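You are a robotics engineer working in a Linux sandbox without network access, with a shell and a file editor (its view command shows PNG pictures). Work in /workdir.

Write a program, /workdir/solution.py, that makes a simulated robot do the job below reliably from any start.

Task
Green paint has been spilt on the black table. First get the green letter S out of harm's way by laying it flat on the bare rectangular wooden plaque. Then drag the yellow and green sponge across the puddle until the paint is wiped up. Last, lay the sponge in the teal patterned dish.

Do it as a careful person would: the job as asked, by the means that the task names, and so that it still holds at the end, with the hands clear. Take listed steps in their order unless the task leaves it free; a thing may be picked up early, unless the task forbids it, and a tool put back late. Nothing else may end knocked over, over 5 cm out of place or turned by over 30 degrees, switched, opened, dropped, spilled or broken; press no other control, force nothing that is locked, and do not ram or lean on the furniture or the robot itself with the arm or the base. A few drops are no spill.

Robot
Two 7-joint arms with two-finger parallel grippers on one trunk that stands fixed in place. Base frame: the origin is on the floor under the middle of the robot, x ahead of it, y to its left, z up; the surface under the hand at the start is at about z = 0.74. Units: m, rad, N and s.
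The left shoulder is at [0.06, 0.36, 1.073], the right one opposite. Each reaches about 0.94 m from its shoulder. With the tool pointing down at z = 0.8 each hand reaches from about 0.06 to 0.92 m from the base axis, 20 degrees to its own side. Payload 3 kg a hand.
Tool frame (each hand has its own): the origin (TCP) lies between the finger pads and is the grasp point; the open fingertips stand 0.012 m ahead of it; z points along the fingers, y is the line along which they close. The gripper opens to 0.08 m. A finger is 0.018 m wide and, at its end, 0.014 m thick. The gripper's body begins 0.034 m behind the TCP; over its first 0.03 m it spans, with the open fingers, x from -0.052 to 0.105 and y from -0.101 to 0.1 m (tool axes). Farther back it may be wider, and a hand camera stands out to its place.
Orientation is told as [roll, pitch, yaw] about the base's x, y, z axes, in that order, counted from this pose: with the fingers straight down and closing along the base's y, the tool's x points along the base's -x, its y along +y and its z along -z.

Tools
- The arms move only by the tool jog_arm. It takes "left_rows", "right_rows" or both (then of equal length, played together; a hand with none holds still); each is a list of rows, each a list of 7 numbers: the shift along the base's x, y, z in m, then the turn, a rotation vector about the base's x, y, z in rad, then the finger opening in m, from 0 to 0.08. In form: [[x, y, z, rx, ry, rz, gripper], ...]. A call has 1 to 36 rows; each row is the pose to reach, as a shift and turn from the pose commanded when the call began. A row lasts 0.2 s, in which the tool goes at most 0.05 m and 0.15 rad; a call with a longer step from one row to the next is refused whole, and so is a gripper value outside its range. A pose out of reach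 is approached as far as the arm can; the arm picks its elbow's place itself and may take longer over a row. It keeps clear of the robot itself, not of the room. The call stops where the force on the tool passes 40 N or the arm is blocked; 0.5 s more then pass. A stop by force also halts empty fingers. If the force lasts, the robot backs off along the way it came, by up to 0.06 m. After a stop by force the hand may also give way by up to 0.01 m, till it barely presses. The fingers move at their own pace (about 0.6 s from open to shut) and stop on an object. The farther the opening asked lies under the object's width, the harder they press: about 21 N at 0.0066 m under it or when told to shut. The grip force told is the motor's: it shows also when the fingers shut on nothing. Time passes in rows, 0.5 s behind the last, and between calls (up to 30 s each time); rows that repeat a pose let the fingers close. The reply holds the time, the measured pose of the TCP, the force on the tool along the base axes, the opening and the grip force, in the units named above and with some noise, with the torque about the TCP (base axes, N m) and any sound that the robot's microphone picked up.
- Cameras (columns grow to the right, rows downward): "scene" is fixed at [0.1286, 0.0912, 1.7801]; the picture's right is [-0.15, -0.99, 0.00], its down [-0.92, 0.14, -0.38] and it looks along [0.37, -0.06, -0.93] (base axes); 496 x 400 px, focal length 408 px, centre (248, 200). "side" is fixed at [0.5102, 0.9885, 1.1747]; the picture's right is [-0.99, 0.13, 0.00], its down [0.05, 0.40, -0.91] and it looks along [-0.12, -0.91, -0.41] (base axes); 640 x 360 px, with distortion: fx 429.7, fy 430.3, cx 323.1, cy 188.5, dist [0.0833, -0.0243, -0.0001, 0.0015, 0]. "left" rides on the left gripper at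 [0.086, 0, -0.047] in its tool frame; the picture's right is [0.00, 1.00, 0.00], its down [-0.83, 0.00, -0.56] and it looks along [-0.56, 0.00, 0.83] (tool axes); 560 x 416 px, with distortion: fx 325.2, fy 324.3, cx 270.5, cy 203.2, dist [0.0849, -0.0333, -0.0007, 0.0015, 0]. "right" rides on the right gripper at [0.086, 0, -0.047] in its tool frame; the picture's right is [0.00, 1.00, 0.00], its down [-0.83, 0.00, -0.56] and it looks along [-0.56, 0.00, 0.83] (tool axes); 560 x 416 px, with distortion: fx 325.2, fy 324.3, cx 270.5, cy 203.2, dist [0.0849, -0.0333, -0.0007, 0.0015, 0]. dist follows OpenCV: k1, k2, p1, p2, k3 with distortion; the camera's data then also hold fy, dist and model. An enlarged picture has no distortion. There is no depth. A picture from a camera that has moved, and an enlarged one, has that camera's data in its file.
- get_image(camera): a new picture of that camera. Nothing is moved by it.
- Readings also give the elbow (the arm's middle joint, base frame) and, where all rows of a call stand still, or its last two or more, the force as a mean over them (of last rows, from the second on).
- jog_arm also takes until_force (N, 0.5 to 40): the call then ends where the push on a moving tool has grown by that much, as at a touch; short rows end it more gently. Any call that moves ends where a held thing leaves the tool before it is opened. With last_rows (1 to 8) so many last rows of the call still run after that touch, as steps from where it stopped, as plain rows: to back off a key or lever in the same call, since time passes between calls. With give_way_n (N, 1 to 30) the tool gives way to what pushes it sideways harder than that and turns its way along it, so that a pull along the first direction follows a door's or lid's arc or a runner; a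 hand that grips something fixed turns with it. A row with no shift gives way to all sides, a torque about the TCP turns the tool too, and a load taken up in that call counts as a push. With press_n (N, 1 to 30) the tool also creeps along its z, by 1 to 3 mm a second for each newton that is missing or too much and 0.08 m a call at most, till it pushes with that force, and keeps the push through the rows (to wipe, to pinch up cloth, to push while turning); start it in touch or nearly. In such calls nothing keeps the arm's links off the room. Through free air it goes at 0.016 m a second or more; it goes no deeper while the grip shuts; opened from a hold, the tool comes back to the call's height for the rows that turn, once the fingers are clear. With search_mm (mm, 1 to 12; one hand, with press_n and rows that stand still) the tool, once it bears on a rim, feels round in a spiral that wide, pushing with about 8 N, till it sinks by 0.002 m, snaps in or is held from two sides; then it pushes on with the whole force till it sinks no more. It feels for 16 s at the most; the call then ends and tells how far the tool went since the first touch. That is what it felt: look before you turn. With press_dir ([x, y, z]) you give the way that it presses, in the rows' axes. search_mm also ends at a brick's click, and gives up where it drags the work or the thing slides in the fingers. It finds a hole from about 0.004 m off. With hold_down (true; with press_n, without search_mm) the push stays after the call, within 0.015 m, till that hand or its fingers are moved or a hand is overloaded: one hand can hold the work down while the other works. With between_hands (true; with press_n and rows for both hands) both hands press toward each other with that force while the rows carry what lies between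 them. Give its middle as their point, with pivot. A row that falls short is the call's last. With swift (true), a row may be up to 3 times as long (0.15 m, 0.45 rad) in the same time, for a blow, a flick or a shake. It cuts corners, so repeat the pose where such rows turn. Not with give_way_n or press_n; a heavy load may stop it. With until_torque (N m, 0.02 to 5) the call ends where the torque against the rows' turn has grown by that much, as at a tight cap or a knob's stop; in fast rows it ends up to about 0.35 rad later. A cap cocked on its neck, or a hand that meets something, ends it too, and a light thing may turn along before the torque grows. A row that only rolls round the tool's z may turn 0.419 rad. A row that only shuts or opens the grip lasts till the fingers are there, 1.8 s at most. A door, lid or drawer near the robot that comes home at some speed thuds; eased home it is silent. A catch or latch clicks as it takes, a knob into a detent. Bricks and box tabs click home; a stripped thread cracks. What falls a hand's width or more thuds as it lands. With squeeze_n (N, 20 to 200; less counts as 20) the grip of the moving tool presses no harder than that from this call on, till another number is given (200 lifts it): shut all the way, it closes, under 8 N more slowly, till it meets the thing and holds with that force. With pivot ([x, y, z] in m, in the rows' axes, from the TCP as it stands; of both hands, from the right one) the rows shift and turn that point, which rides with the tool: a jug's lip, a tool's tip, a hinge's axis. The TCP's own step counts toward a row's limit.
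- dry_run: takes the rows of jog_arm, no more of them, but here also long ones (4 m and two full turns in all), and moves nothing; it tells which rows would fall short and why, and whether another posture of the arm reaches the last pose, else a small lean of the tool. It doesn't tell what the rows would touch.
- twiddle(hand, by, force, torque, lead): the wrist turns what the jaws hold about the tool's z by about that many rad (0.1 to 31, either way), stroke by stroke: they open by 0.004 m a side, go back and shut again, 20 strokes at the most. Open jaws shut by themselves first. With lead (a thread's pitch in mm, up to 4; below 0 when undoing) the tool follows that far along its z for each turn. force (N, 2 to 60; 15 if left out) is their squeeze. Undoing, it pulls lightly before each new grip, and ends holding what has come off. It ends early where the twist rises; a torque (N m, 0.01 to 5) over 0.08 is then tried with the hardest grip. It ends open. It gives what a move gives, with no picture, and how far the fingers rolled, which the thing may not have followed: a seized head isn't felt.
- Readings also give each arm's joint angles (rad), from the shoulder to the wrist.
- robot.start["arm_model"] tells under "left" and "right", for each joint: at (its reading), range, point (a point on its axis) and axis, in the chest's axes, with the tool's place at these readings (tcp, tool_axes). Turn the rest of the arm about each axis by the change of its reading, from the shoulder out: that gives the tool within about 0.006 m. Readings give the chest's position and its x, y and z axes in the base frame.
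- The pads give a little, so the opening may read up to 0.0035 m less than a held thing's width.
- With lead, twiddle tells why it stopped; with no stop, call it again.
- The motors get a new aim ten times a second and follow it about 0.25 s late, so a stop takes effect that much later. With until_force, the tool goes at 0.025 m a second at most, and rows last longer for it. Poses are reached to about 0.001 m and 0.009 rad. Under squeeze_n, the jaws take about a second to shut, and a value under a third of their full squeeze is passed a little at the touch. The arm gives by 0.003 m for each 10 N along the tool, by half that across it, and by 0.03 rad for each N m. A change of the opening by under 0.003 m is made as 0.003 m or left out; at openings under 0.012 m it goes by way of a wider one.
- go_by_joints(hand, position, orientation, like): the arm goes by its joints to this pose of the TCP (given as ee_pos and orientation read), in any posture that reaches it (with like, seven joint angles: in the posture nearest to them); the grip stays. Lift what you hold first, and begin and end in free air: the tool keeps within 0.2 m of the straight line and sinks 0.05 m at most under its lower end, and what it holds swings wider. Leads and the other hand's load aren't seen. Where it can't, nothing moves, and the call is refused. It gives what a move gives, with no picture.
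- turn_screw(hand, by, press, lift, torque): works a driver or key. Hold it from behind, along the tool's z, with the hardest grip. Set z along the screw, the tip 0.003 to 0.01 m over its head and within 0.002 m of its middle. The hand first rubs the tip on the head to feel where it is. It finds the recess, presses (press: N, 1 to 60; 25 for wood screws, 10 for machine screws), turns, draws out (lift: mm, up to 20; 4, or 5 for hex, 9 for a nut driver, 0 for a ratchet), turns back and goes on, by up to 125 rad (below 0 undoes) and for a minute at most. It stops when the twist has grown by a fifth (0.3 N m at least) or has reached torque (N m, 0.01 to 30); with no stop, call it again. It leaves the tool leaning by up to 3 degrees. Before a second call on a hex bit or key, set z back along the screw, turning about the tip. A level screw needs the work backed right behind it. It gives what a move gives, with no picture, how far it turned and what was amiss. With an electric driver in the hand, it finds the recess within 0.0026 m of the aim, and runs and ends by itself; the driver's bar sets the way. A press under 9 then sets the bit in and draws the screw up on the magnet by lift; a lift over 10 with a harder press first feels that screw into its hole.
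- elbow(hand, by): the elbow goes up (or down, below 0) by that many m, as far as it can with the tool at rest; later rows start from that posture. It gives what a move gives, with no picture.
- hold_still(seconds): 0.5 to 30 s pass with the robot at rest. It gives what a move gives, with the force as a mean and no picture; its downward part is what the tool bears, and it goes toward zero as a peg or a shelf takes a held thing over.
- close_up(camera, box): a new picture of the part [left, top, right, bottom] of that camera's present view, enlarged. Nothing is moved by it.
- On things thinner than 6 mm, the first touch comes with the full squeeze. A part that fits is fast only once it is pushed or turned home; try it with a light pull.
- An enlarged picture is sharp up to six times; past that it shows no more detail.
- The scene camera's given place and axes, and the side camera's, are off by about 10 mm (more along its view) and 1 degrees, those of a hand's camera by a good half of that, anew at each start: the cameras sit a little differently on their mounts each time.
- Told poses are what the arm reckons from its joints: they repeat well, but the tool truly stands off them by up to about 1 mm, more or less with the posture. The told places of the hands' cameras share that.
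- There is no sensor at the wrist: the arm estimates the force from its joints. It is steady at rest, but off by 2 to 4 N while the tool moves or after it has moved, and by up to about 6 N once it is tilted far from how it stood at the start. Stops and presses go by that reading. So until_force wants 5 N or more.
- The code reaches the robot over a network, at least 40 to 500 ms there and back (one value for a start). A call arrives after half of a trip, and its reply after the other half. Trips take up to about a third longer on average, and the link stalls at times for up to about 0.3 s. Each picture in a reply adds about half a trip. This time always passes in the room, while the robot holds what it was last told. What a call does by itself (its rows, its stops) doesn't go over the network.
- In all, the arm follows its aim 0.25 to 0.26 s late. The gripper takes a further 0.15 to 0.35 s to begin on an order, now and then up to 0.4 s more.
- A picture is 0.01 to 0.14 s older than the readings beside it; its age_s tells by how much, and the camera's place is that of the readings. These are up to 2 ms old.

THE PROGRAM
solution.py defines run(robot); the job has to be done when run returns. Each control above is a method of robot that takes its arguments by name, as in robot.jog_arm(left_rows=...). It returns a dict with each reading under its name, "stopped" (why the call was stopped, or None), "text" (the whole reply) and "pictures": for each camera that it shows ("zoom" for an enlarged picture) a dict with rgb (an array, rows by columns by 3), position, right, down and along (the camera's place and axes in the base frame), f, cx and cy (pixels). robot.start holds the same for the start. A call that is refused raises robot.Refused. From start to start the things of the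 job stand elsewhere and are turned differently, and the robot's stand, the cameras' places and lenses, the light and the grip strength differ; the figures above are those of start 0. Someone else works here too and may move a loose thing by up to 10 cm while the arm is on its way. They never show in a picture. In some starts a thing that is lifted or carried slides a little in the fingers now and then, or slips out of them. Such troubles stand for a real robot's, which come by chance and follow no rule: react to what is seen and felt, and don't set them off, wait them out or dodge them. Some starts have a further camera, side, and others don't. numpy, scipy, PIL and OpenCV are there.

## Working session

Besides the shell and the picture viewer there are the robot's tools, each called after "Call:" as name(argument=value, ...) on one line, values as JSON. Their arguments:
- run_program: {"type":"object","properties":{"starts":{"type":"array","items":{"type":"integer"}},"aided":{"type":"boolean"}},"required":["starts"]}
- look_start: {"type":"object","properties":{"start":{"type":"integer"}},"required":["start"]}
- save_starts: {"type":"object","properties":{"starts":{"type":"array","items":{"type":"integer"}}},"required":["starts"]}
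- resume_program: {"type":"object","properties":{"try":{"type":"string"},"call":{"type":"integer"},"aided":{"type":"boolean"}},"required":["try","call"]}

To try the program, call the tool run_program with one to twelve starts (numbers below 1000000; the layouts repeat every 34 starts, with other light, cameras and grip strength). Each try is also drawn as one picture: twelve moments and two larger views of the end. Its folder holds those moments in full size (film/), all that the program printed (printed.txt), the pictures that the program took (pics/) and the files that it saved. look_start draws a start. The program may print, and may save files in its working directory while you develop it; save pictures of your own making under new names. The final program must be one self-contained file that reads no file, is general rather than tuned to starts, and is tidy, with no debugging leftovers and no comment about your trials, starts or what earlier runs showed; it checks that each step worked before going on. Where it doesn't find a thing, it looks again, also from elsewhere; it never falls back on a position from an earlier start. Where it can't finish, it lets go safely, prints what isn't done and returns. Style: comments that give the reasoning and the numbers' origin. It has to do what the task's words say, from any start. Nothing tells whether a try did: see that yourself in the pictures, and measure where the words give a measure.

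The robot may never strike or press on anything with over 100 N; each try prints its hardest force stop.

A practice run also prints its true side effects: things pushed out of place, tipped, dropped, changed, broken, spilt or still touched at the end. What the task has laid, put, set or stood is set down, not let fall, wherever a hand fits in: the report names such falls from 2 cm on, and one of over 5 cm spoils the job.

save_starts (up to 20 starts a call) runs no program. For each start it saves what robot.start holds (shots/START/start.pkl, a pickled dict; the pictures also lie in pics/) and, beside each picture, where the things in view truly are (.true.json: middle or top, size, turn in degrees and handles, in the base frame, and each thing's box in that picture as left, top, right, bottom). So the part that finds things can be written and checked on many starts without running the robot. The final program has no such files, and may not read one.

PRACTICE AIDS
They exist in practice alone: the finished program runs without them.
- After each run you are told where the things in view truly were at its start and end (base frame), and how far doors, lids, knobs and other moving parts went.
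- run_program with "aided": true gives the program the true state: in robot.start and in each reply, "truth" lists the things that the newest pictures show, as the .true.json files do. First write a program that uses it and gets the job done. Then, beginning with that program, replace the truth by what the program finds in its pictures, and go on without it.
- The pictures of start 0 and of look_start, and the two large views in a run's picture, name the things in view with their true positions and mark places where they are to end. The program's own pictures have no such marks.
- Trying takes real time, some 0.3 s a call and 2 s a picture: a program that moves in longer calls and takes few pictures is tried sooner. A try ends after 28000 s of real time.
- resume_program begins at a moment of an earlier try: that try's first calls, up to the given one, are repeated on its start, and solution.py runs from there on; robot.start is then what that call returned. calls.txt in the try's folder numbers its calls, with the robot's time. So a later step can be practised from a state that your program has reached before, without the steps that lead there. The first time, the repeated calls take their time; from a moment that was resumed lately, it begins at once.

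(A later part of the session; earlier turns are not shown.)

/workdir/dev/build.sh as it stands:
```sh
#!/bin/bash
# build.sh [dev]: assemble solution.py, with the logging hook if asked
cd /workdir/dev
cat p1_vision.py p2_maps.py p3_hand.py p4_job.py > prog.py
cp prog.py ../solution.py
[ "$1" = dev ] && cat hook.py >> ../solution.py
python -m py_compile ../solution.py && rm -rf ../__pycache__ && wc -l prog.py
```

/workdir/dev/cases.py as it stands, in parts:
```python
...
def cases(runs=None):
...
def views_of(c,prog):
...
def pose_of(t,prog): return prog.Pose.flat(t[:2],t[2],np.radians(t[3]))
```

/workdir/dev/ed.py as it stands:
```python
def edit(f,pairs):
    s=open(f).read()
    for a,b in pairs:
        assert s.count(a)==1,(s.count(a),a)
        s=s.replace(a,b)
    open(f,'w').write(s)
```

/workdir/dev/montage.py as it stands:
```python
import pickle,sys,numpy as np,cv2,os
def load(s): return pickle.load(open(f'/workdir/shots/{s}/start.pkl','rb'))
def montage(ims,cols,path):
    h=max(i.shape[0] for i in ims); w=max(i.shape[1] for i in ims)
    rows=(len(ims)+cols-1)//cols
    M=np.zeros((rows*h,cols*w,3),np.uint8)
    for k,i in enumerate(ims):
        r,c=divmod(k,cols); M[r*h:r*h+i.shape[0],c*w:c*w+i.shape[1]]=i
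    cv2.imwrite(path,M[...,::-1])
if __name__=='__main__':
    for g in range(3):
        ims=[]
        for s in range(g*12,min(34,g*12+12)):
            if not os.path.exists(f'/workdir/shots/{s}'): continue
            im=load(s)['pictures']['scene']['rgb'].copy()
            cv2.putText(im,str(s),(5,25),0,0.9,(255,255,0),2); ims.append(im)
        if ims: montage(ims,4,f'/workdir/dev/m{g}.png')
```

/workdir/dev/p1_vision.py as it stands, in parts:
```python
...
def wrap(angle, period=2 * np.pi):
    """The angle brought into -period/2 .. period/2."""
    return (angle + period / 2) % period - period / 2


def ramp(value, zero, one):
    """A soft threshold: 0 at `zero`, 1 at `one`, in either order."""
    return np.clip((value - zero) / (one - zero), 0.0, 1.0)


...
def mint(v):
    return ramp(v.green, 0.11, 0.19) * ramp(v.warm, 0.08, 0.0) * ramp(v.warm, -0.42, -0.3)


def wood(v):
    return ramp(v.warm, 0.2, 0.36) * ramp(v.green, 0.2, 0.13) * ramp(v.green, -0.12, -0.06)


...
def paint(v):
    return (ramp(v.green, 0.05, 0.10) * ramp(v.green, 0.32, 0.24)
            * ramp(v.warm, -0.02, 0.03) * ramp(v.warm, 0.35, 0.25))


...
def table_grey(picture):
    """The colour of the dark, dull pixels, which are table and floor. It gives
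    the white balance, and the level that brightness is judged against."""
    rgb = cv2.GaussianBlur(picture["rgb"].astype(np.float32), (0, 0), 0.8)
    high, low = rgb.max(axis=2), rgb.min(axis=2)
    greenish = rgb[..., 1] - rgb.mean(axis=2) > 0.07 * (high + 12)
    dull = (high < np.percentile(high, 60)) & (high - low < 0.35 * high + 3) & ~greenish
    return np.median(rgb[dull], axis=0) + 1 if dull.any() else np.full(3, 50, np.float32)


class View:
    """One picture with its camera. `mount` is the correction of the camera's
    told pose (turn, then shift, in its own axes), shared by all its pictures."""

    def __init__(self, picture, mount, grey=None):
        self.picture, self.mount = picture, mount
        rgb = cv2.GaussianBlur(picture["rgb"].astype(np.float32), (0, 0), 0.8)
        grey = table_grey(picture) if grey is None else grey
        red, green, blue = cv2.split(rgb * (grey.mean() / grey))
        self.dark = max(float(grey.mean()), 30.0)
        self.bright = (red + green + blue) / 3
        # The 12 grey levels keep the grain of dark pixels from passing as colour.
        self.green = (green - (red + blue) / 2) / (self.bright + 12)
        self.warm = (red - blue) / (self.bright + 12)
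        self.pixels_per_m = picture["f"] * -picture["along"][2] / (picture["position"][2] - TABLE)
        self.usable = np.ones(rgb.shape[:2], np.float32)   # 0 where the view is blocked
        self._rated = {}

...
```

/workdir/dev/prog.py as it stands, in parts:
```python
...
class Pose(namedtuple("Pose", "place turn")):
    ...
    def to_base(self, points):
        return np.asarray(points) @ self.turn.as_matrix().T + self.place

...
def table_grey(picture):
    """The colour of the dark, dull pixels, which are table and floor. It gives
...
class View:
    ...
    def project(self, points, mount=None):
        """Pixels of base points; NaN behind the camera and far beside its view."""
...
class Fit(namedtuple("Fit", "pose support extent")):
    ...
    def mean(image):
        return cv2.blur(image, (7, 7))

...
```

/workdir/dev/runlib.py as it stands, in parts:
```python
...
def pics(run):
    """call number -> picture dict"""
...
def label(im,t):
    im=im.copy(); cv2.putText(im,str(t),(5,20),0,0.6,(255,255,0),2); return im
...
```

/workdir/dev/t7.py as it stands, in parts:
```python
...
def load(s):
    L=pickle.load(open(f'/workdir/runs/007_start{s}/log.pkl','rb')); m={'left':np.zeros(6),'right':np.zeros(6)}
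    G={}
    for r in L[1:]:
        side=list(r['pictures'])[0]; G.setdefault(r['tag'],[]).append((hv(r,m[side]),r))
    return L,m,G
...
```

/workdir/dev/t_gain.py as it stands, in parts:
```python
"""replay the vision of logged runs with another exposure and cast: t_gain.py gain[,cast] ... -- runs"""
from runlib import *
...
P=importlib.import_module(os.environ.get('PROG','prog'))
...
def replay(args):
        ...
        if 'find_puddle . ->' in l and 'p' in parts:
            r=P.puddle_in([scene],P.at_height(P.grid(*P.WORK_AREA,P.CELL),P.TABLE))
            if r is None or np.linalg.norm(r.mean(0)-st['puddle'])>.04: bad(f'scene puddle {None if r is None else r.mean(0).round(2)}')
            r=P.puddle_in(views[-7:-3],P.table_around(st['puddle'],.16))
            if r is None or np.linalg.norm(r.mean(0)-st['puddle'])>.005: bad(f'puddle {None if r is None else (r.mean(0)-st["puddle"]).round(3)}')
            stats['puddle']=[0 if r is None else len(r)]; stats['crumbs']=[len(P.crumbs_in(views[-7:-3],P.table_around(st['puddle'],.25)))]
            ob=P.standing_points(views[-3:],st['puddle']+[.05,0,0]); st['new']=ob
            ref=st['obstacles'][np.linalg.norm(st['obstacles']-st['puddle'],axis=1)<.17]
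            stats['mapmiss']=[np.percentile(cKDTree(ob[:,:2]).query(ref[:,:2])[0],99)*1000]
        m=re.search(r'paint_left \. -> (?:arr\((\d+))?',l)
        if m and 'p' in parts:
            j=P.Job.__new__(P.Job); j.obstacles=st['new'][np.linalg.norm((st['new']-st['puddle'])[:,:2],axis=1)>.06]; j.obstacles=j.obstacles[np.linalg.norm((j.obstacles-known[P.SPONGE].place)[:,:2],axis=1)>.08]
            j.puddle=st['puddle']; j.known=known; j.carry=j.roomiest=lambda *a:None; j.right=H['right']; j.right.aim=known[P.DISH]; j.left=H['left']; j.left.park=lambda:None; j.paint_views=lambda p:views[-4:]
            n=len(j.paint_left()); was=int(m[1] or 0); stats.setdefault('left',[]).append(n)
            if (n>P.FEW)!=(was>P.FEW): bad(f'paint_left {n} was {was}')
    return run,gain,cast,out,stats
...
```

```bash
cd /workdir/dev && cat > t_pal.py <<'E'
from runlib import *
import prog as P
from cases import *
import collections
acc=collections.defaultdict(list)
for c in cases(['022','020']):
    if c['name'] not in('letter S','plaque','sponge') or c['s']<.7: continue
    pose=pose_of(c['pose'],P); th={'letter S':P.LETTER,'plaque':P.PLAQUE,'sponge':P.SPONGE}[c['name']]
    if c['name']=='plaque' and c['S'] and c['S'][2]>.75: continue
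    for v in views_of(c,P):
        px=v.project(pose.to_base([0,0,th.height])).round().astype(int); g=P.table_grey(v.picture)
        raw=np.median(v.picture['rgb'][px[1]-4:px[1]+5,px[0]-4:px[0]+5].reshape(-1,3),axis=0)
        acc[c['name']].append(np.r_[raw,raw*g.mean()/g,g.mean()])
for k,a in acc.items():
    a=np.array(a); ok=a[:,:3].max(1)<248
    print(k,len(a),ok.sum(),'raw min ch pct',np.percentile(a[:,:3].min(1),[0,50,90,100]))
    r=a[ok,3:6]/a[ok,3:6].min(1,keepdims=True); print('  ratio',np.percentile(r,[2,50,98],axis=0).round(2).tolist())
    print('  over grey',np.percentile(a[:,3:6].min(1)/a[:,6],[2,50,98]).round(2))
E
python t_pal.py; python - <<'E'
from runlib import *
import prog as P
pp=pics('023_start215')
im=pp[45]['rgb']; print(im[200,270:300]); 
print(np.bincount(im[180:230,250:290,1].ravel())[240:])
im=pp[47]['rgb']; r=im[120:200,230:300].reshape(-1,3); print([np.bincount(r[:,c],minlength=256)[246:] for c in (0,1)])
for y in range(40,70): print(im[y,270],end=' ')
E
```

```text
letter S 202 190 raw min ch pct [118. 150. 169. 196.]
  ratio [[1.0, 1.4, 1.12], [1.0, 1.44, 1.16], [1.0, 1.48, 1.19]]
  over grey [2.61 3.09 3.5 ]
plaque 66 59 raw min ch pct [113.  141.  157.5 167. ]
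  ratio [[1.61, 1.4, 1.0], [1.73, 1.43, 1.0], [1.83, 1.46, 1.0]]
  over grey [2.02 2.25 2.54]
sponge 96 96 raw min ch pct [48.  64.5 73.5 83. ]
  ratio [[1.0, 1.64, 1.05], [1.0, 1.75, 1.13], [1.0, 1.8, 1.17]]
  over grey [0.9  1.11 1.22]
[[208 253 251]
 [205 250 249]
 [210 254 253]
 [211 255 255]
 [212 255 255]
 [214 255 255]
 [214 255 255]
 [214 255 255]
 [210 253 255]
 [211 255 255]
 [213 255 255]
 [212 255 255]
 [214 255 255]
 [218 255 255]
 [213 255 255]
 [208 252 253]
 [209 253 253]
 [206 252 251]
 [207 255 251]
 [207 255 250]
 [199 255 240]
 [172 237 207]
 [102 163 129]
 [ 75 127  94]
 [ 89 129 101]
 [ 74 102  83]
 [ 31  47  38]
 [ 26  33  30]
 [ 28  29  33]
 [ 31  31  34]]
[   0    0    0    2    0    0    2    1    1    2   16   53  120  207
  309 1201]
[array([   0,    1,    4,    8,   49,  152,  325,  660,  936, 3465]), array([   0,    0,    5,   17,   48,  162,  346,  698,  978, 3346])]
[108 102 112] [112 107 115] [115 110 118] [115 111 119] [119 113 120] [120 114 122] [117 113 120] [118 114 120] [119 113 121] [119 114 122] [118 114 123] [115 111 120] [113 108 117] [109 106 114] [110 105 113] [111 107 114] [113 109 117] [113 108 115] [112 109 114] [108 105 111] [103  98 107] [101  98 105] [103  98 105] [103  97 104] [103  97 105] [102  95 103] [101  93 101] [103  95 105] [ 99  95 104] [100  97 104] 
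```

```bash
cd /workdir/dev && python - <<'E'
import pickle,numpy as np
R=pickle.load(open('expo.pkl','rb')); G={}
for s in R:
    G[s]=[R[s][i].mean()/np.median([R[t][i].mean() for t in R if t%34==s%34]) for i in range(3)]
for i,c in enumerate(('scene','left','right')):
    o=sorted(G,key=lambda s:G[s][i]); print(c,np.percentile([G[s][i] for s in G],[1,5,25,50,75,95,99]).round(2))
    print('  ',[(s,round(float(G[s][i]),2)) for s in o[:5]+o[-8:]])
print(np.corrcoef(np.log(np.array(list(G.values()))).T).round(2))
for s in (215,51,24,1048,61,127,146,87,1042,1002): print(s,np.round(G[s],2))
pickle.dump(G,open('gains.pkl','wb'))
E
python - <<'E'
from runlib import *
ims=[]
for s,c in ((215,'left'),(24,'right'),(1048,'right'),(1070,'left'),(1072,'left'),(1042,'left'),(1061,'right'),(28,'scene'),(1050,'scene')):
    ims.append(label(cv2.resize(cv2.imread(f'/workdir/shots/{s}/pics/000_{c}.png')[...,::-1],(480,356)),f'{s} {c}'))
montage(ims,3,'a.png')
E
```

```text
scene [0.79 0.84 0.95 1.   1.06 1.17 1.37]
   [(87, 0.56), (28, 0.78), (65, 0.79), (1064, 0.79), (15, 0.8), (129, 1.22), (1077, 1.23), (29, 1.24), (215, 1.27), (204, 1.32), (146, 1.37), (127, 1.38), (61, 1.53)]
left [0.77 0.86 0.95 1.   1.05 1.2  1.32]
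   [(1042, 0.67), (1002, 0.75), (8, 0.77), (1059, 0.81), (214, 0.82), (9, 1.24), (1030, 1.25), (176, 1.26), (142, 1.26), (132, 1.27), (51, 1.32), (1070, 1.35), (215, 1.77)]
right [0.79 0.84 0.94 1.   1.07 1.22 1.29]
   [(215, 0.77), (1063, 0.78), (1024, 0.79), (1058, 0.79), (1045, 0.79), (1021, 1.24), (165, 1.24), (1036, 1.28), (25, 1.28), (1048, 1.28), (1041, 1.29), (122, 1.4), (24, 1.66)]
[[ 1.   -0.05 -0.1 ]
 [-0.05  1.    0.05]
 [-0.1   0.05  1.  ]]
215 [1.27 1.77 0.77]
51 [1.01 1.32 1.06]
24 [0.94 1.14 1.66]
1048 [1.02 1.02 1.28]
61 [1.53 1.2  0.86]
127 [1.38 0.95 0.9 ]
146 [1.37 0.93 1.11]
87 [0.56 0.91 0.88]
1042 [1.06 0.67 0.97]
1002 [1.07 0.75 1.07]
```

View /workdir/dev/a.png

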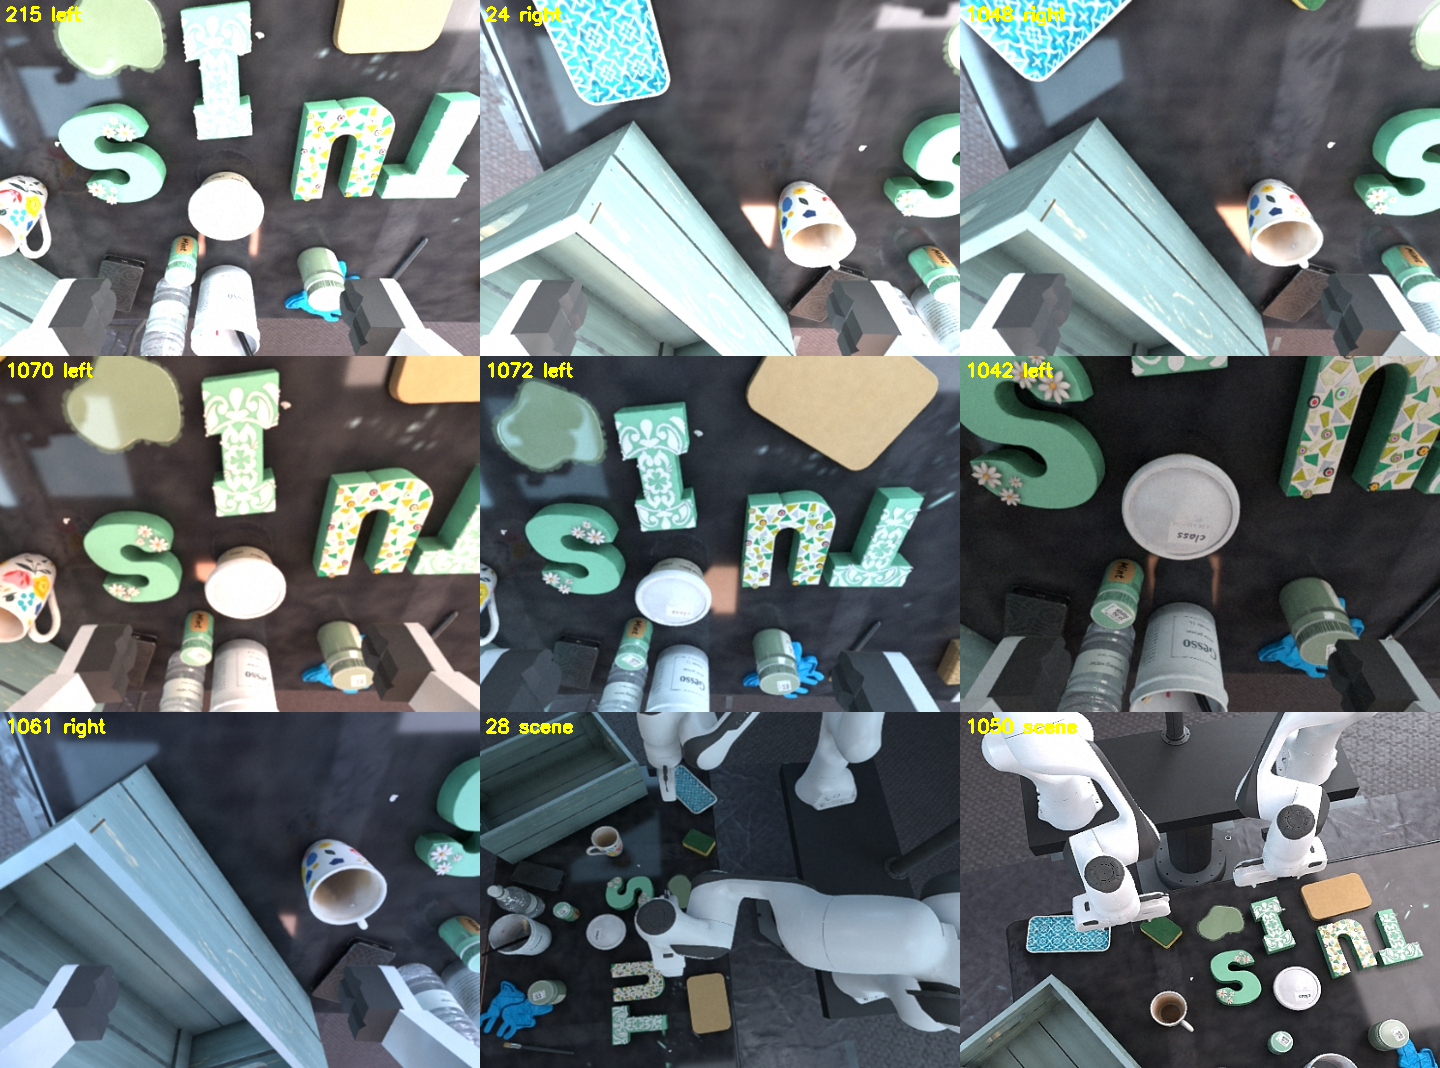

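```bash
cd /workdir/dev && python - <<'E'
from ed import edit
edit('p1_vision.py',[
('''    return np.median(rgb[dull], axis=0) + 1 if dull.any() else np.full(3, 50, np.float32)
''','''    return np.median(rgb[dull], axis=0) + 1 if dull.any() else np.full(3, 50, np.float32)


# The ratios of red, green and blue in the pale things: white ones, letter, plaque and paint.
TINTS = np.float32([(1, 1, 1), (1, 1.44, 1.16), (1.73, 1.43, 1), (1.1, 1.22, 1)])


def unclipped(pixels, cut, full):
    """Pixels with the channels restored that a bright camera has `cut` off at `full`.
    They are worked out from the other channels, by the tint that explains the pixel best."""
    levels = np.sum(pixels / TINTS[:, None] * ~cut, axis=2) / np.sum(~cut, axis=1)
    guesses = levels[..., None] * TINTS[:, None]
    errors = np.linalg.norm(np.minimum(guesses, full) - pixels, axis=2)
    return np.maximum(pixels, cut * guesses[errors.argmin(axis=0), np.arange(len(pixels))])
'''),
('''        red, green, blue = cv2.split(rgb * (grey.mean() / grey))
        self.dark = max(float(grey.mean()), 30.0)
''','''        balance, cut = grey.mean() / grey, rgb > 249   # grain leaves a full channel a little under 255
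        rgb, partly = rgb * balance, cut.any(axis=2) & ~cut.all(axis=2)
        rgb[partly] = unclipped(rgb[partly], cut[partly], 255 * balance)
        red, green, blue = cv2.split(rgb)
        self.dark = max(float(grey.mean()), 30.0)
        # Even in their weakest channel, letter and plaque are up to 3.5 times as bright as the table.
        # Where that is past full they may be plain white, and only their outlines tell them from the rest.
        self.burnt = cut.all(axis=2) * (3.5 * self.dark > 249)
'''),
('''    return ramp(v.green, 0.11, 0.19) * ramp(v.warm, 0.08, 0.0) * ramp(v.warm, -0.42, -0.3)
''','''    return np.maximum(v.burnt, ramp(v.green, 0.11, 0.19) * ramp(v.warm, 0.08, 0.0) * ramp(v.warm, -0.42, -0.3))
'''),
('''    return ramp(v.warm, 0.2, 0.36) * ramp(v.green, 0.2, 0.13) * ramp(v.green, -0.12, -0.06)
''','''    return np.maximum(v.burnt, ramp(v.warm, 0.2, 0.36) * ramp(v.green, 0.2, 0.13) * ramp(v.green, -0.12, -0.06))
'''),
])
edit('t_gain.py',[('''            stats['mapmiss']=[np.percentile(cKDTree(ob[:,:2]).query(ref[:,:2])[0],99)*1000]
''','''            def rad(q):
                d=(q-st['puddle'])[:,:2]; a=np.degrees(np.arctan2(d[:,1],d[:,0]))%360; r=np.hypot(*d.T); a,r=a[r>.04],r[r>.04]
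                return np.array([r[np.abs(P.wrap(a-k,360))<6].min(initial=1) for k in range(0,360,6)])
            r0,r1=rad(ref),rad(ob); stats['mapmiss']=[np.max((r1-r0)[r0<.12])*1000]; stats['mapextra']=[np.max((r0-r1)[r0<.12])*1000]
''')])
E
./build.sh; cp final_v1.py ../solution.py; time python t_gain.py 0 1.3 1.5 1.7 1.9 -- 022_start146 022_start152 022_start165 022_start180
```

```text
1200 prog.py
== gain 0.0 cast 1
   letter S 0.82/0.90/0.95 | plaque 0.97/1.00/1.00 | still letter S 0.73/0.86/0.97 | still plaque 0.97/0.98/1.00 | puddle 2609.00/2631.00/2641.00 | crumbs 558.00/750.50/949.00 | mapmiss 1.04/3.54/4.85 | mapextra 2.51/6.63/14.14 | dish 0.96/0.99/1.00 | sponge 0.89/0.97/1.00 | still sponge 0.54/0.96/0.98 | left 0.00/155.00/400.00 | still dish 0.91/0.99/1.00
== gain 1.3 cast 1
   letter S 0.81/0.89/0.97 | plaque 0.97/1.00/1.00 | still letter S 0.68/0.83/0.95 | still plaque 0.97/0.98/1.00 | puddle 2632.00/2645.00/2657.00 | crumbs 981.00/1154.50/1441.00 | mapmiss 2.72/3.54/5.49 | mapextra 2.51/6.47/14.14 | dish 0.94/0.99/1.00 | sponge 0.89/0.96/1.00 | still sponge 0.54/0.96/0.98 | left 0.00/161.00/415.00 | still dish 0.92/0.99/1.00
== gain 1.5 cast 1
   letter S 0.83/0.90/0.99 | plaque 0.97/0.99/1.00 | still letter S 0.71/0.81/0.96 | still plaque 0.97/0.98/1.00 | puddle 2633.00/2647.50/2662.00 | crumbs 819.00/1001.00/1578.00 | mapmiss 2.84/4.24/5.49 | mapextra 2.51/6.80/10.03 | dish 0.93/0.96/1.00 | sponge 0.90/0.95/1.00 | still sponge 0.53/0.96/0.98 | left 0.00/151.00/414.00 | still dish 0.90/0.99/1.00
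== gain 1.7 cast 1
   022_start146 4 single plaque #40 d0.23; scene puddle [ 0.57 -0.01  0.74]; puddle None; single plaque #155 d0.23
   022_start165 1 scene dish d9.99
   letter S 0.82/0.92/0.99 | plaque 0.93/0.99/1.00 | still letter S 0.68/0.81/0.95 | still plaque 0.96/0.97/0.98 | puddle 0.00/2551.50/2646.00 | crumbs 807.00/1194.50/2273.00 | mapmiss 2.84/4.86/32.02 | mapextra 3.91/7.68/10.03 | dish 0.86/0.94/0.95 | sponge 0.90/0.95/1.00 | still sponge 0.53/0.97/0.98 | left 0.00/126.50/375.00 | still dish 0.85/0.98/1.00
== gain 1.9 cast 1
   022_start146 6 still plaque #28 s0.69 d0.0004; single plaque #40 d0.23; scene puddle None; puddle None; single dish #142 d9.99; single plaque #155 d0.23
   022_start152 4 still plaque #80 s0.65 d0.0001; scene puddle None; puddle [ 0.022  0.047 -0.   ]; paint_left 7 was 4
   022_start165 2 scene puddle None; scene dish d9.99
   022_start180 2 scene puddle [0.58 0.07 0.74]; puddle None
   letter S 0.82/0.90/0.98 | plaque 0.92/0.97/1.00 | still letter S 0.71/0.81/0.95 | still plaque 0.65/0.82/0.97 | puddle 0.00/109.00/2639.00 | crumbs 436.00/509.50/1954.00 | mapmiss 2.72/3.54/5.49 | mapextra 3.91/7.68/14.14 | dish 0.61/0.91/0.93 | sponge 0.91/0.95/1.00 | still sponge 0.51/0.96/0.98 | left 0.00/122.50/330.00 | still dish 0.88/0.98/1.00
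real	3m13.813s
user	5m44.271s
sys	0m0.970s
```

```bash
cd /workdir/dev && time python t_gain.py 1,0.72 1,1.3 1.35,0.75 1.35,1.25 0.5 0.6,0.75 -- 022_start148 022_start152 022_start164 022_start180; ./build.sh dev
```

```text
== gain 1.0 cast 0.72
   letter S 0.80/0.90/0.95 | plaque 0.95/1.00/1.00 | still letter S 0.51/0.79/0.96 | still plaque 0.90/0.99/1.00 | puddle 2611.00/2624.00/2660.00 | crumbs 536.00/688.50/915.00 | mapmiss 2.84/4.02/5.65 | mapextra 2.51/8.69/14.14 | dish 0.95/0.99/1.00 | sponge 0.91/0.98/1.00 | still sponge 0.54/0.96/0.99 | left 0.00/137.50/400.00 | still dish 0.89/0.99/1.00
== gain 1.0 cast 1.3
   letter S 0.81/0.90/0.95 | plaque 0.95/0.99/1.00 | still letter S 0.52/0.79/0.95 | still plaque 0.90/0.99/1.00 | puddle 2621.00/2639.00/2665.00 | crumbs 655.00/814.00/888.00 | mapmiss 2.84/4.02/5.65 | mapextra 2.51/5.34/10.03 | dish 0.95/1.00/1.00 | sponge 0.88/0.98/1.00 | still sponge 0.54/0.96/0.99 | left 0.00/141.00/412.00 | still dish 0.91/0.99/1.00
== gain 1.35 cast 0.75
   022_start148 1 scene dish d9.99
   022_start164 1 scene dish d9.99
   letter S 0.80/0.91/0.98 | plaque 0.97/0.99/1.00 | still letter S 0.50/0.79/0.95 | still plaque 0.90/0.99/1.00 | puddle 2620.00/2639.00/2666.00 | crumbs 1212.00/1513.00/1786.00 | mapmiss 2.84/4.02/5.65 | mapextra 2.51/8.37/10.68 | dish 0.95/0.97/1.00 | sponge 0.90/0.97/0.99 | still sponge 0.54/0.96/0.99 | left 0.00/141.00/407.00 | still dish 0.90/0.99/1.00
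== gain 1.35 cast 1.25
   022_start148 1 single letter S #152 d0.22
   letter S 0.80/0.92/0.97 | plaque 0.97/0.98/1.00 | still letter S 0.48/0.76/0.95 | still plaque 0.92/0.99/1.00 | puddle 2634.00/2649.00/2667.00 | crumbs 823.00/1421.50/1580.00 | mapmiss 2.84/4.02/5.65 | mapextra 2.51/8.37/10.68 | dish 0.95/0.97/1.00 | sponge 0.89/0.97/1.00 | still sponge 0.54/0.96/0.99 | left 0.00/143.00/409.00 | still dish 0.90/0.99/1.00
== gain 0.5 cast 1
   letter S 0.86/0.93/0.95 | plaque 0.95/1.00/1.00 | still letter S 0.59/0.88/0.97 | still plaque 0.90/0.99/1.00 | puddle 2575.00/2592.50/2613.00 | crumbs 393.00/607.50/736.00 | mapmiss 3.81/4.94/6.65 | mapextra 2.87/5.34/10.03 | dish 0.96/0.99/1.00 | sponge 0.84/0.97/1.00 | still sponge 0.49/0.97/0.99 | left 0.00/123.00/374.00 | still dish 0.91/0.99/1.00
== gain 0.6 cast 0.75
   letter S 0.85/0.92/0.95 | plaque 0.95/1.00/1.00 | still letter S 0.58/0.87/0.97 | still plaque 0.90/0.99/1.00 | puddle 2570.00/2586.00/2609.00 | crumbs 524.00/750.00/911.00 | mapmiss 3.81/4.24/5.65 | mapextra 2.87/8.37/10.68 | dish 0.94/0.99/1.00 | sponge 0.86/0.97/1.00 | still sponge 0.53/0.97/0.99 | left 0.00/127.00/379.00 | still dish 0.89/0.99/1.00
1200 prog.py
real	3m6.036s
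user	5m30.603s
sys	0m0.644s
```

Call:
run_program(starts=[215,24,1070,1072,1042,1061,1048,1054,1078,1038,1002,61], aided=false)

```text
start 215: the program ran to its end; ended at 362 s after 155 calls; force stops 0; side effects: none; picture: runs/028_start215/film.png
truly, at the start (base frame, m): daisy letter middle [0.677, 0.054, 0.758], turned -77.0 degrees; bare plaque middle [0.451, 0.391, 0.749], turned -179.0 degrees; sponge middle [0.517, -0.118, 0.756]; patterned dish top [0.474, -0.271, 0.745], turned 7.0 degrees; flowered mug middle [0.761, -0.095, 0.791], turned -154.0 degrees; filler crumb middle [0.662, -0.032, 0.741], turned -39.0 degrees; patterned dish middle [0.474, -0.271, 0.75], turned 7.0 degrees; stencilled serif letter middle [0.563, 0.206, 0.755], turned -90.0 degrees; filler crumb middle [0.519, 0.252, 0.741], turned -90.0 degrees; tub lid middle [0.754, 0.21, 0.789], turned -144.0 degrees; mosaic letter middle [0.668, 0.372, 0.755], turned -90.0 degrees; filler tub middle [0.754, 0.21, 0.765], turned -144.0 degrees; painted crate middle [0.93, -0.339, 0.829], turned -150.0 degrees; jar lid middle [0.878, 0.132, 0.805], turned -97.0 degrees; stencilled tee letter middle [0.665, 0.499, 0.755], turned -90.0 degrees; mint paint jar middle [0.878, 0.132, 0.775], turned -97.0 degrees
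truly, at the end (base frame, m): daisy letter middle [0.449, 0.393, 0.776], turned -85.0 degrees; bare plaque middle [0.451, 0.391, 0.749], turned -179.0 degrees; sponge middle [0.473, -0.273, 0.761]; patterned dish top [0.474, -0.271, 0.745], turned 7.0 degrees; stencilled tee letter middle [0.665, 0.499, 0.755], turned -90.0 degrees; mosaic letter middle [0.668, 0.372, 0.755], turned -90.0 degrees; patterned dish middle [0.474, -0.271, 0.75], turned 7.0 degrees
truly, parts that move: phone cover turns from 0 (shut) to 175 (open) degrees: -0 at the start, -0 to -0 on the way, -0 at the end
Done.

start 24: the program ran to its end; ended at 420 s after 154 calls; force stops 0; side effects: none; picture: runs/028_start24/film.png
truly, at the start (base frame, m): daisy letter middle [0.688, 0.074, 0.758], turned -90.0 degrees; bare plaque middle [0.457, 0.423, 0.749], turned -90.0 degrees; sponge middle [0.454, -0.108, 0.756]; patterned dish top [0.484, -0.351, 0.745], turned 10.0 degrees; stencilled serif letter middle [0.563, 0.206, 0.755], turned -90.0 degrees; filler crumb middle [0.519, 0.252, 0.741], turned -90.0 degrees; patterned dish middle [0.484, -0.351, 0.75], turned 10.0 degrees; flowered mug middle [0.761, -0.095, 0.791], turned -154.0 degrees; mosaic letter middle [0.668, 0.372, 0.755], turned -90.0 degrees; tub lid middle [0.754, 0.21, 0.789], turned -144.0 degrees; filler crumb middle [0.662, -0.032, 0.741], turned -39.0 degrees; filler tub middle [0.754, 0.21, 0.765], turned -144.0 degrees; stencilled tee letter middle [0.665, 0.499, 0.755], turned -90.0 degrees; painted crate middle [0.93, -0.339, 0.829], turned -150.0 degrees
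truly, at the end (base frame, m): daisy letter middle [0.454, 0.423, 0.776], turned 2.0 degrees; bare plaque middle [0.457, 0.423, 0.749], turned -90.0 degrees; sponge middle [0.483, -0.35, 0.761]; patterned dish top [0.484, -0.351, 0.745], turned 10.0 degrees; stencilled tee letter middle [0.665, 0.499, 0.755], turned -90.0 degrees; patterned dish middle [0.484, -0.351, 0.75], turned 10.0 degrees; mosaic letter middle [0.668, 0.372, 0.755], turned -90.0 degrees
truly, parts that move: phone cover turns from 0 (shut) to 175 (open) degrees: -0 at the start, -0 to -0 on the way, -0 at the end
Done.

start 1070: the program ran to its end; ended at 379 s after 154 calls; force stops 0; side effects: none; picture: runs/028_start1070/film.png
truly, at the start (base frame, m): daisy letter middle [0.722, 0.005, 0.758], turned 95.0 degrees; bare plaque middle [0.463, 0.39, 0.749], turned 90.0 degrees; sponge middle [0.447, -0.118, 0.756]; patterned dish top [0.478, -0.417, 0.745], turned 81.0 degrees; stencilled serif letter middle [0.563, 0.156, 0.755], turned -90.0 degrees; filler crumb middle [0.519, 0.202, 0.741], turned -90.0 degrees; flowered mug middle [0.761, -0.145, 0.791], turned -154.0 degrees; tub lid middle [0.754, 0.16, 0.789], turned -144.0 degrees; patterned dish middle [0.478, -0.417, 0.75], turned 81.0 degrees; filler tub middle [0.754, 0.16, 0.765], turned -144.0 degrees; mosaic letter middle [0.668, 0.322, 0.755], turned -90.0 degrees; filler crumb middle [0.662, -0.082, 0.741], turned -39.0 degrees; painted crate middle [0.93, -0.389, 0.829], turned -150.0 degrees; jar lid middle [0.878, 0.082, 0.805], turned -97.0 degrees; mint paint jar middle [0.878, 0.082, 0.775], turned -97.0 degrees; stencilled tee letter middle [0.665, 0.449, 0.755], turned -90.0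 degrees
truly, at the end (base frame, m): daisy letter middle [0.464, 0.391, 0.776], turned -178.0 degrees; bare plaque middle [0.464, 0.39, 0.749], turned 90.0 degrees; sponge middle [0.477, -0.417, 0.761]; patterned dish top [0.478, -0.417, 0.745], turned 81.0 degrees; filler crumb middle [0.586, 0.539, 0.741], turned 14.0 degrees; patterned dish middle [0.478, -0.417, 0.75], turned 81.0 degrees; stencilled tee letter middle [0.665, 0.449, 0.755], turned -90.0 degrees
truly, parts that move: phone cover turns from 0 (shut) to 175 (open) degrees: -0 at the start, -0 to -0 on the way, -0 at the end
Done.

start 1072: the program ran to its end; ended at 399 s after 150 calls; force stops 0; side effects: none; picture: runs/028_start1072/film.png
truly, at the start (base frame, m): daisy letter middle [0.638, 0.074, 0.758], turned -90.0 degrees; bare plaque middle [0.426, 0.399, 0.749], turned 61.0 degrees; sponge middle [0.457, -0.108, 0.756]; patterned dish top [0.418, -0.323, 0.745], turned 52.0 degrees; flowered mug middle [0.711, -0.095, 0.791], turned -154.0 degrees; stencilled serif letter middle [0.513, 0.206, 0.755], turned -90.0 degrees; filler crumb middle [0.469, 0.252, 0.741], turned -90.0 degrees; mosaic letter middle [0.618, 0.372, 0.755], turned -90.0 degrees; painted crate middle [0.88, -0.339, 0.829], turned -150.0 degrees; tub lid middle [0.704, 0.21, 0.789], turned -144.0 degrees; filler crumb middle [0.612, -0.032, 0.741], turned -39.0 degrees; filler tub middle [0.704, 0.21, 0.765], turned -144.0 degrees; patterned dish middle [0.418, -0.323, 0.75], turned 52.0 degrees; stencilled tee letter middle [0.615, 0.499, 0.755], turned -90.0 degrees; bottle cap middle [0.945, 0.098, 0.934], turned -119.0 degrees
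truly, at the end (base frame, m): daisy letter middle [0.425, 0.399, 0.776], turned -29.0 degrees; bare plaque middle [0.426, 0.399, 0.749], turned 61.0 degrees; sponge middle [0.418, -0.323, 0.761]; patterned dish top [0.418, -0.323, 0.745], turned 52.0 degrees; stencilled tee letter middle [0.615, 0.499, 0.755], turned -90.0 degrees; mosaic letter middle [0.618, 0.372, 0.755], turned -90.0 degrees; patterned dish middle [0.418, -0.323, 0.75], turned 52.0 degrees
truly, parts that move: phone cover turns from 0 (shut) to 175 (open) degrees: -0 at the start, -0 to -0 on the way, -0 at the end
Done.

start 1042: the program ran to its end; ended at 374 s after 150 calls; force stops 0; side effects: none; picture: runs/028_start1042/film.png
truly, at the start (base frame, m): daisy letter middle [0.638, 0.024, 0.758], turned -90.0 degrees; bare plaque middle [0.412, 0.361, 0.749], turned -5.0 degrees; sponge middle [0.405, -0.122, 0.756]; patterned dish top [0.401, -0.39, 0.745], turned -84.0 degrees; tub lid middle [0.704, 0.16, 0.789], turned -144.0 degrees; filler tub middle [0.704, 0.16, 0.765], turned -144.0 degrees; stencilled serif letter middle [0.513, 0.156, 0.755], turned -90.0 degrees; jar lid middle [0.828, 0.082, 0.805], turned -97.0 degrees; mosaic letter middle [0.618, 0.322, 0.755], turned -90.0 degrees; mint paint jar middle [0.828, 0.082, 0.775], turned -97.0 degrees; jar lid middle [0.867, 0.334, 0.819], turned -155.0 degrees; bottle cap middle [0.945, 0.048, 0.934], turned -119.0 degrees; black paintbrush middle [0.943, 0.178, 0.829], turned -129.0 degrees; flowered mug middle [0.711, -0.145, 0.791], turned -154.0 degrees; flat paintbrush middle [0.931, 0.131, 0.808], turned 21.0 degrees; sage paint jar middle [0.867, 0.334, 0.782], turned -155.0 degrees
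truly, at the end (base frame, m): daisy letter middle [0.411, 0.362, 0.776], turned -94.0 degrees; bare plaque middle [0.412, 0.361, 0.749], turned -5.0 degrees; sponge middle [0.4, -0.39, 0.761]; patterned dish top [0.401, -0.39, 0.745], turned -84.0 degrees; patterned dish middle [0.401, -0.39, 0.75], turned -84.0 degrees; stencilled tee letter middle [0.615, 0.449, 0.755], turned -90.0 degrees; mosaic letter middle [0.618, 0.322, 0.755], turned -90.0 degrees
truly, parts that move: phone cover turns from 0 (shut) to 175 (open) degrees: -0 at the start, -0 to -0 on the way, -0 at the end
Done.

start 1061: the program ran to its end; ended at 464 s after 176 calls; force stops 0; side effects: none; picture: runs/028_start1061/film.png
truly, at the start (base frame, m): daisy letter middle [0.688, 0.024, 0.758], turned -90.0 degrees; bare plaque middle [0.447, 0.42, 0.749], turned -92.0 degrees; sponge middle [0.426, -0.094, 0.756]; patterned dish top [0.502, -0.337, 0.745], turned 98.0 degrees; stencilled serif letter middle [0.563, 0.157, 0.755], turned -90.0 degrees; filler crumb middle [0.519, 0.202, 0.741], turned -90.0 degrees; mosaic letter middle [0.668, 0.323, 0.755], turned -90.0 degrees; tub lid middle [0.754, 0.161, 0.789], turned -144.0 degrees; filler tub middle [0.754, 0.161, 0.765], turned -144.0 degrees; flowered mug middle [0.761, -0.145, 0.791], turned -154.0 degrees; patterned dish middle [0.502, -0.337, 0.75], turned 98.0 degrees; stencilled tee letter middle [0.665, 0.449, 0.755], turned -90.0 degrees; filler crumb middle [0.662, -0.082, 0.741], turned -39.0 degrees; painted crate middle [0.93, -0.389, 0.829], turned -150.0 degrees; jar lid middle [0.878, 0.083, 0.805], turned -97.0 degrees; mint paint jar middle [0.878, 0.083, 0.775], turned -97.0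 degrees
truly, at the end (base frame, m): daisy letter middle [0.447, 0.419, 0.776], turned -2.0 degrees; bare plaque middle [0.447, 0.42, 0.749], turned -92.0 degrees; sponge middle [0.501, -0.337, 0.761]; patterned dish top [0.502, -0.337, 0.745], turned 98.0 degrees; filler crumb middle [0.586, 0.539, 0.741], turned 14.0 degrees; stencilled tee letter middle [0.665, 0.449, 0.755], turned -90.0 degrees; patterned dish middle [0.502, -0.337, 0.75], turned 98.0 degrees
truly, parts that move: phone cover turns from 0 (shut) to 175 (open) degrees: -0 at the start, -0 to -0 on the way, -0 at the end
the letter S slipped out of the fingers
Done.

start 1048: the program ran to its end; ended at 391 s after 165 calls; force stops 0; side effects: none; picture: runs/028_start1048/film.png
truly, at the start (base frame, m): daisy letter middle [0.738, 0.024, 0.758], turned -90.0 degrees; bare plaque middle [0.516, 0.408, 0.749], turned -87.0 degrees; sponge middle [0.503, -0.152, 0.756]; patterned dish top [0.525, -0.384, 0.745], turned 125.0 degrees; stencilled serif letter middle [0.613, 0.156, 0.755], turned -90.0 degrees; filler crumb middle [0.569, 0.202, 0.741], turned -90.0 degrees; patterned dish middle [0.525, -0.384, 0.75], turned 125.0 degrees; flowered mug middle [0.811, -0.145, 0.791], turned -154.0 degrees; mosaic letter middle [0.718, 0.322, 0.755], turned -90.0 degrees; filler crumb middle [0.712, -0.082, 0.741], turned -39.0 degrees; tub lid middle [0.804, 0.16, 0.789], turned -144.0 degrees; filler tub middle [0.804, 0.16, 0.765], turned -144.0 degrees; stencilled tee letter middle [0.715, 0.449, 0.755], turned -90.0 degrees
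truly, at the end (base frame, m): daisy letter middle [0.516, 0.407, 0.776], turned 4.0 degrees; bare plaque middle [0.516, 0.408, 0.749], turned -87.0 degrees; sponge middle [0.524, -0.385, 0.761]; patterned dish top [0.525, -0.384, 0.745], turned 125.0 degrees; filler crumb middle [0.636, 0.539, 0.741], turned 14.0 degrees; patterned dish middle [0.525, -0.384, 0.75], turned 125.0 degrees; stencilled tee letter middle [0.715, 0.449, 0.755], turned -90.0 degrees
truly, parts that move: phone cover turns from 0 (shut) to 175 (open) degrees: -0 at the start, -0 to -0 on the way, -0 at the end
Done.

start 1054: the program ran to its end; ended at 479 s after 186 calls; force stops 0; side effects: none; picture: runs/028_start1054/film.png
truly, at the start (base frame, m): daisy letter middle [0.688, 0.074, 0.758], turned -90.0 degrees; bare plaque middle [0.458, 0.456, 0.749], turned 49.0 degrees; sponge middle [0.438, -0.03, 0.756]; patterned dish top [0.472, -0.286, 0.745], turned -56.0 degrees; stencilled serif letter middle [0.563, 0.206, 0.755], turned -90.0 degrees; mosaic letter middle [0.668, 0.372, 0.755], turned -90.0 degrees; filler crumb middle [0.519, 0.252, 0.741], turned -90.0 degrees; tub lid middle [0.754, 0.21, 0.789], turned -144.0 degrees; filler tub middle [0.754, 0.21, 0.765], turned -144.0 degrees; stencilled tee letter middle [0.665, 0.499, 0.755], turned -90.0 degrees; flowered mug middle [0.761, -0.095, 0.791], turned -154.0 degrees; patterned dish middle [0.472, -0.286, 0.75], turned -56.0 degrees; filler crumb middle [0.662, -0.032, 0.741], turned -39.0 degrees; jar lid middle [0.917, 0.384, 0.819], turned -155.0 degrees; jar lid middle [0.878, 0.132, 0.805], turned -97.0 degrees; mint paint jar middle [0.878, 0.132, 0.775], turned -97.0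 degrees
truly, at the end (base frame, m): daisy letter middle [0.458, 0.457, 0.776], turned -38.0 degrees; bare plaque middle [0.458, 0.456, 0.749], turned 49.0 degrees; sponge middle [0.474, -0.285, 0.761]; patterned dish top [0.472, -0.286, 0.745], turned -56.0 degrees; filler crumb middle [0.586, 0.589, 0.741], turned 14.0 degrees; stencilled tee letter middle [0.665, 0.499, 0.755], turned -90.0 degrees; mosaic letter middle [0.668, 0.372, 0.755], turned -90.0 degrees; patterned dish middle [0.472, -0.286, 0.75], turned -56.0 degrees
truly, parts that move: phone cover turns from 0 (shut) to 175 (open) degrees: -0 at the start, -0 to -0 on the way, -0 at the end
the letter S has moved
Done.

start 1078: the program ran to its end; ended at 426 s after 175 calls; force stops 0; side effects: none; picture: runs/028_start1078/film.png
truly, at the start (base frame, m): daisy letter middle [0.688, 0.074, 0.758], turned -90.0 degrees; bare plaque middle [0.457, 0.423, 0.749], turned -90.0 degrees; sponge middle [0.454, -0.108, 0.756]; patterned dish top [0.484, -0.351, 0.745], turned 10.0 degrees; tub lid middle [0.754, 0.21, 0.789], turned -144.0 degrees; stencilled serif letter middle [0.563, 0.206, 0.755], turned -90.0 degrees; filler tub middle [0.754, 0.21, 0.765], turned -144.0 degrees; mosaic letter middle [0.668, 0.372, 0.755], turned -90.0 degrees; flowered mug middle [0.761, -0.095, 0.791], turned -154.0 degrees; patterned dish middle [0.484, -0.351, 0.75], turned 10.0 degrees; jar lid middle [0.878, 0.132, 0.805], turned -97.0 degrees; mint paint jar middle [0.878, 0.132, 0.775], turned -97.0 degrees; jar lid middle [0.917, 0.384, 0.819], turned -155.0 degrees; filler crumb middle [0.662, -0.032, 0.741], turned -39.0 degrees; bottle cap middle [0.995, 0.098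, 0.934], turned -119.0 degrees; stencilled tee letter middle [0.665, 0.499, 0.755], turned -90.0 degrees
truly, at the end (base frame, m): daisy letter middle [0.457, 0.423, 0.776], turned 3.0 degrees; bare plaque middle [0.457, 0.423, 0.749], turned -90.0 degrees; sponge middle [0.483, -0.351, 0.761]; patterned dish top [0.484, -0.351, 0.745], turned 10.0 degrees; filler crumb middle [0.586, 0.589, 0.741], turned 14.0 degrees; stencilled tee letter middle [0.665, 0.499, 0.755], turned -90.0 degrees; patterned dish middle [0.484, -0.351, 0.75], turned 10.0 degrees; mosaic letter middle [0.668, 0.372, 0.755], turned -90.0 degrees
truly, parts that move: phone cover turns from 0 (shut) to 175 (open) degrees: -0 at the start, -0 to -0 on the way, -0 at the end
the letter S has moved
Done.

start 1038: the program ran to its end; ended at 406 s after 160 calls; force stops 0; side effects: none; picture: runs/028_start1038/film.png
truly, at the start (base frame, m): daisy letter middle [0.638, 0.074, 0.758], turned -90.0 degrees; bare plaque middle [0.426, 0.399, 0.749], turned 61.0 degrees; sponge middle [0.457, -0.108, 0.756]; patterned dish top [0.418, -0.323, 0.745], turned 52.0 degrees; flowered mug middle [0.711, -0.095, 0.791], turned -154.0 degrees; filler crumb middle [0.612, -0.032, 0.741], turned -39.0 degrees; stencilled serif letter middle [0.513, 0.206, 0.755], turned -90.0 degrees; patterned dish middle [0.418, -0.323, 0.75], turned 52.0 degrees; mosaic letter middle [0.618, 0.372, 0.755], turned -90.0 degrees; painted crate middle [0.88, -0.339, 0.829], turned -150.0 degrees; filler crumb middle [0.469, 0.252, 0.741], turned -90.0 degrees; tub lid middle [0.704, 0.21, 0.789], turned -144.0 degrees; filler tub middle [0.704, 0.21, 0.765], turned -144.0 degrees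; stencilled tee letter middle [0.615, 0.499, 0.755], turned -90.0 degrees; jar lid middle [0.867, 0.384, 0.819], turned -155.0 degrees; jar lid middle [0.828, 0.132, 0.805], turned -97.0 degrees
truly, at the end (base frame, m): daisy letter middle [0.426, 0.399, 0.776], turned -29.0 degrees; bare plaque middle [0.426, 0.399, 0.749], turned 61.0 degrees; sponge middle [0.422, -0.322, 0.761]; patterned dish top [0.418, -0.323, 0.745], turned 52.0 degrees; stencilled tee letter middle [0.615, 0.499, 0.755], turned -90.0 degrees; mosaic letter middle [0.618, 0.372, 0.755], turned -90.0 degrees; patterned dish middle [0.418, -0.323, 0.75], turned 52.0 degrees
truly, parts that move: phone cover turns from 0 (shut) to 175 (open) degrees: -0 at the start, -0 to -0 on the way, -0 at the end
Done.

start 1002: the program ran to its end; ended at 359 s after 151 calls; force stops 0; side effects: none; picture: runs/028_start1002/film.png
truly, at the start (base frame, m): daisy letter middle [0.722, 0.005, 0.758], turned 95.0 degrees; bare plaque middle [0.463, 0.39, 0.749], turned 90.0 degrees; sponge middle [0.447, -0.118, 0.756]; patterned dish top [0.478, -0.417, 0.745], turned 81.0 degrees; tub lid middle [0.754, 0.16, 0.789], turned -144.0 degrees; stencilled serif letter middle [0.563, 0.156, 0.755], turned -90.0 degrees; mosaic letter middle [0.668, 0.322, 0.755], turned -90.0 degrees; filler tub middle [0.754, 0.16, 0.765], turned -144.0 degrees; patterned dish middle [0.478, -0.417, 0.75], turned 81.0 degrees; jar lid middle [0.878, 0.082, 0.805], turned -97.0 degrees; stencilled tee letter middle [0.665, 0.449, 0.755], turned -90.0 degrees; mint paint jar middle [0.878, 0.082, 0.775], turned -97.0 degrees; jar lid middle [0.917, 0.334, 0.819], turned -155.0 degrees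; flowered mug middle [0.761, -0.145, 0.791], turned -154.0 degrees; sage paint jar middle [0.917, 0.334, 0.782], turned -155.0 degrees; filler crumb middle [0.662, -0.082, 0.741], turned -39.0 degrees
truly, at the end (base frame, m): daisy letter middle [0.465, 0.391, 0.776], turned -178.0 degrees; bare plaque middle [0.463, 0.39, 0.749], turned 90.0 degrees; sponge middle [0.479, -0.418, 0.761]; patterned dish top [0.478, -0.417, 0.745], turned 81.0 degrees; filler crumb middle [0.586, 0.539, 0.741], turned 14.0 degrees; patterned dish middle [0.478, -0.417, 0.75], turned 81.0 degrees; stencilled tee letter middle [0.665, 0.449, 0.755], turned -90.0 degrees
truly, parts that move: phone cover turns from 0 (shut) to 175 (open) degrees: -0 at the start, -0 to -0 on the way, -0 at the end
Done.

start 61: the program ran to its end; ended at 355 s after 149 calls; force stops 0; side effects: none; picture: runs/028_start61/film.png
truly, at the start (base frame, m): daisy letter middle [0.688, -0.026, 0.758], turned -90.0 degrees; bare plaque middle [0.497, 0.304, 0.749], turned -110.0 degrees; sponge middle [0.513, -0.164, 0.756]; patterned dish top [0.452, -0.498, 0.745], turned 102.0 degrees; stencilled serif letter middle [0.563, 0.106, 0.755], turned -90.0 degrees; filler crumb middle [0.519, 0.152, 0.741], turned -90.0 degrees; mosaic letter middle [0.668, 0.272, 0.755], turned -90.0 degrees; tub lid middle [0.754, 0.11, 0.789], turned -144.0 degrees; filler tub middle [0.754, 0.11, 0.765], turned -144.0 degrees; stencilled tee letter middle [0.665, 0.399, 0.755], turned -90.0 degrees; patterned dish middle [0.452, -0.498, 0.75], turned 102.0 degrees; jar lid middle [0.878, 0.032, 0.805], turned -97.0 degrees; jar lid middle [0.917, 0.284, 0.819], turned -155.0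 degrees; flowered mug middle [0.761, -0.195, 0.791], turned -154.0 degrees; mint paint jar middle [0.878, 0.032, 0.775], turned -97.0 degrees; sage paint jar middle [0.917, 0.284, 0.782], turned -155.0 degrees
truly, at the end (base frame, m): daisy letter middle [0.496, 0.304, 0.776], turned -17.0 degrees; bare plaque middle [0.497, 0.304, 0.749], turned -110.0 degrees; sponge middle [0.453, -0.497, 0.761]; patterned dish top [0.452, -0.498, 0.745], turned 102.0 degrees; patterned dish middle [0.452, -0.498, 0.75], turned 102.0 degrees; stencilled tee letter middle [0.665, 0.399, 0.755], turned -90.0 degrees
truly, parts that move: phone cover turns from 0 (shut) to 175 (open) degrees: -0 at the start, -0 to -0 on the way, -0 at the end
Done.
```

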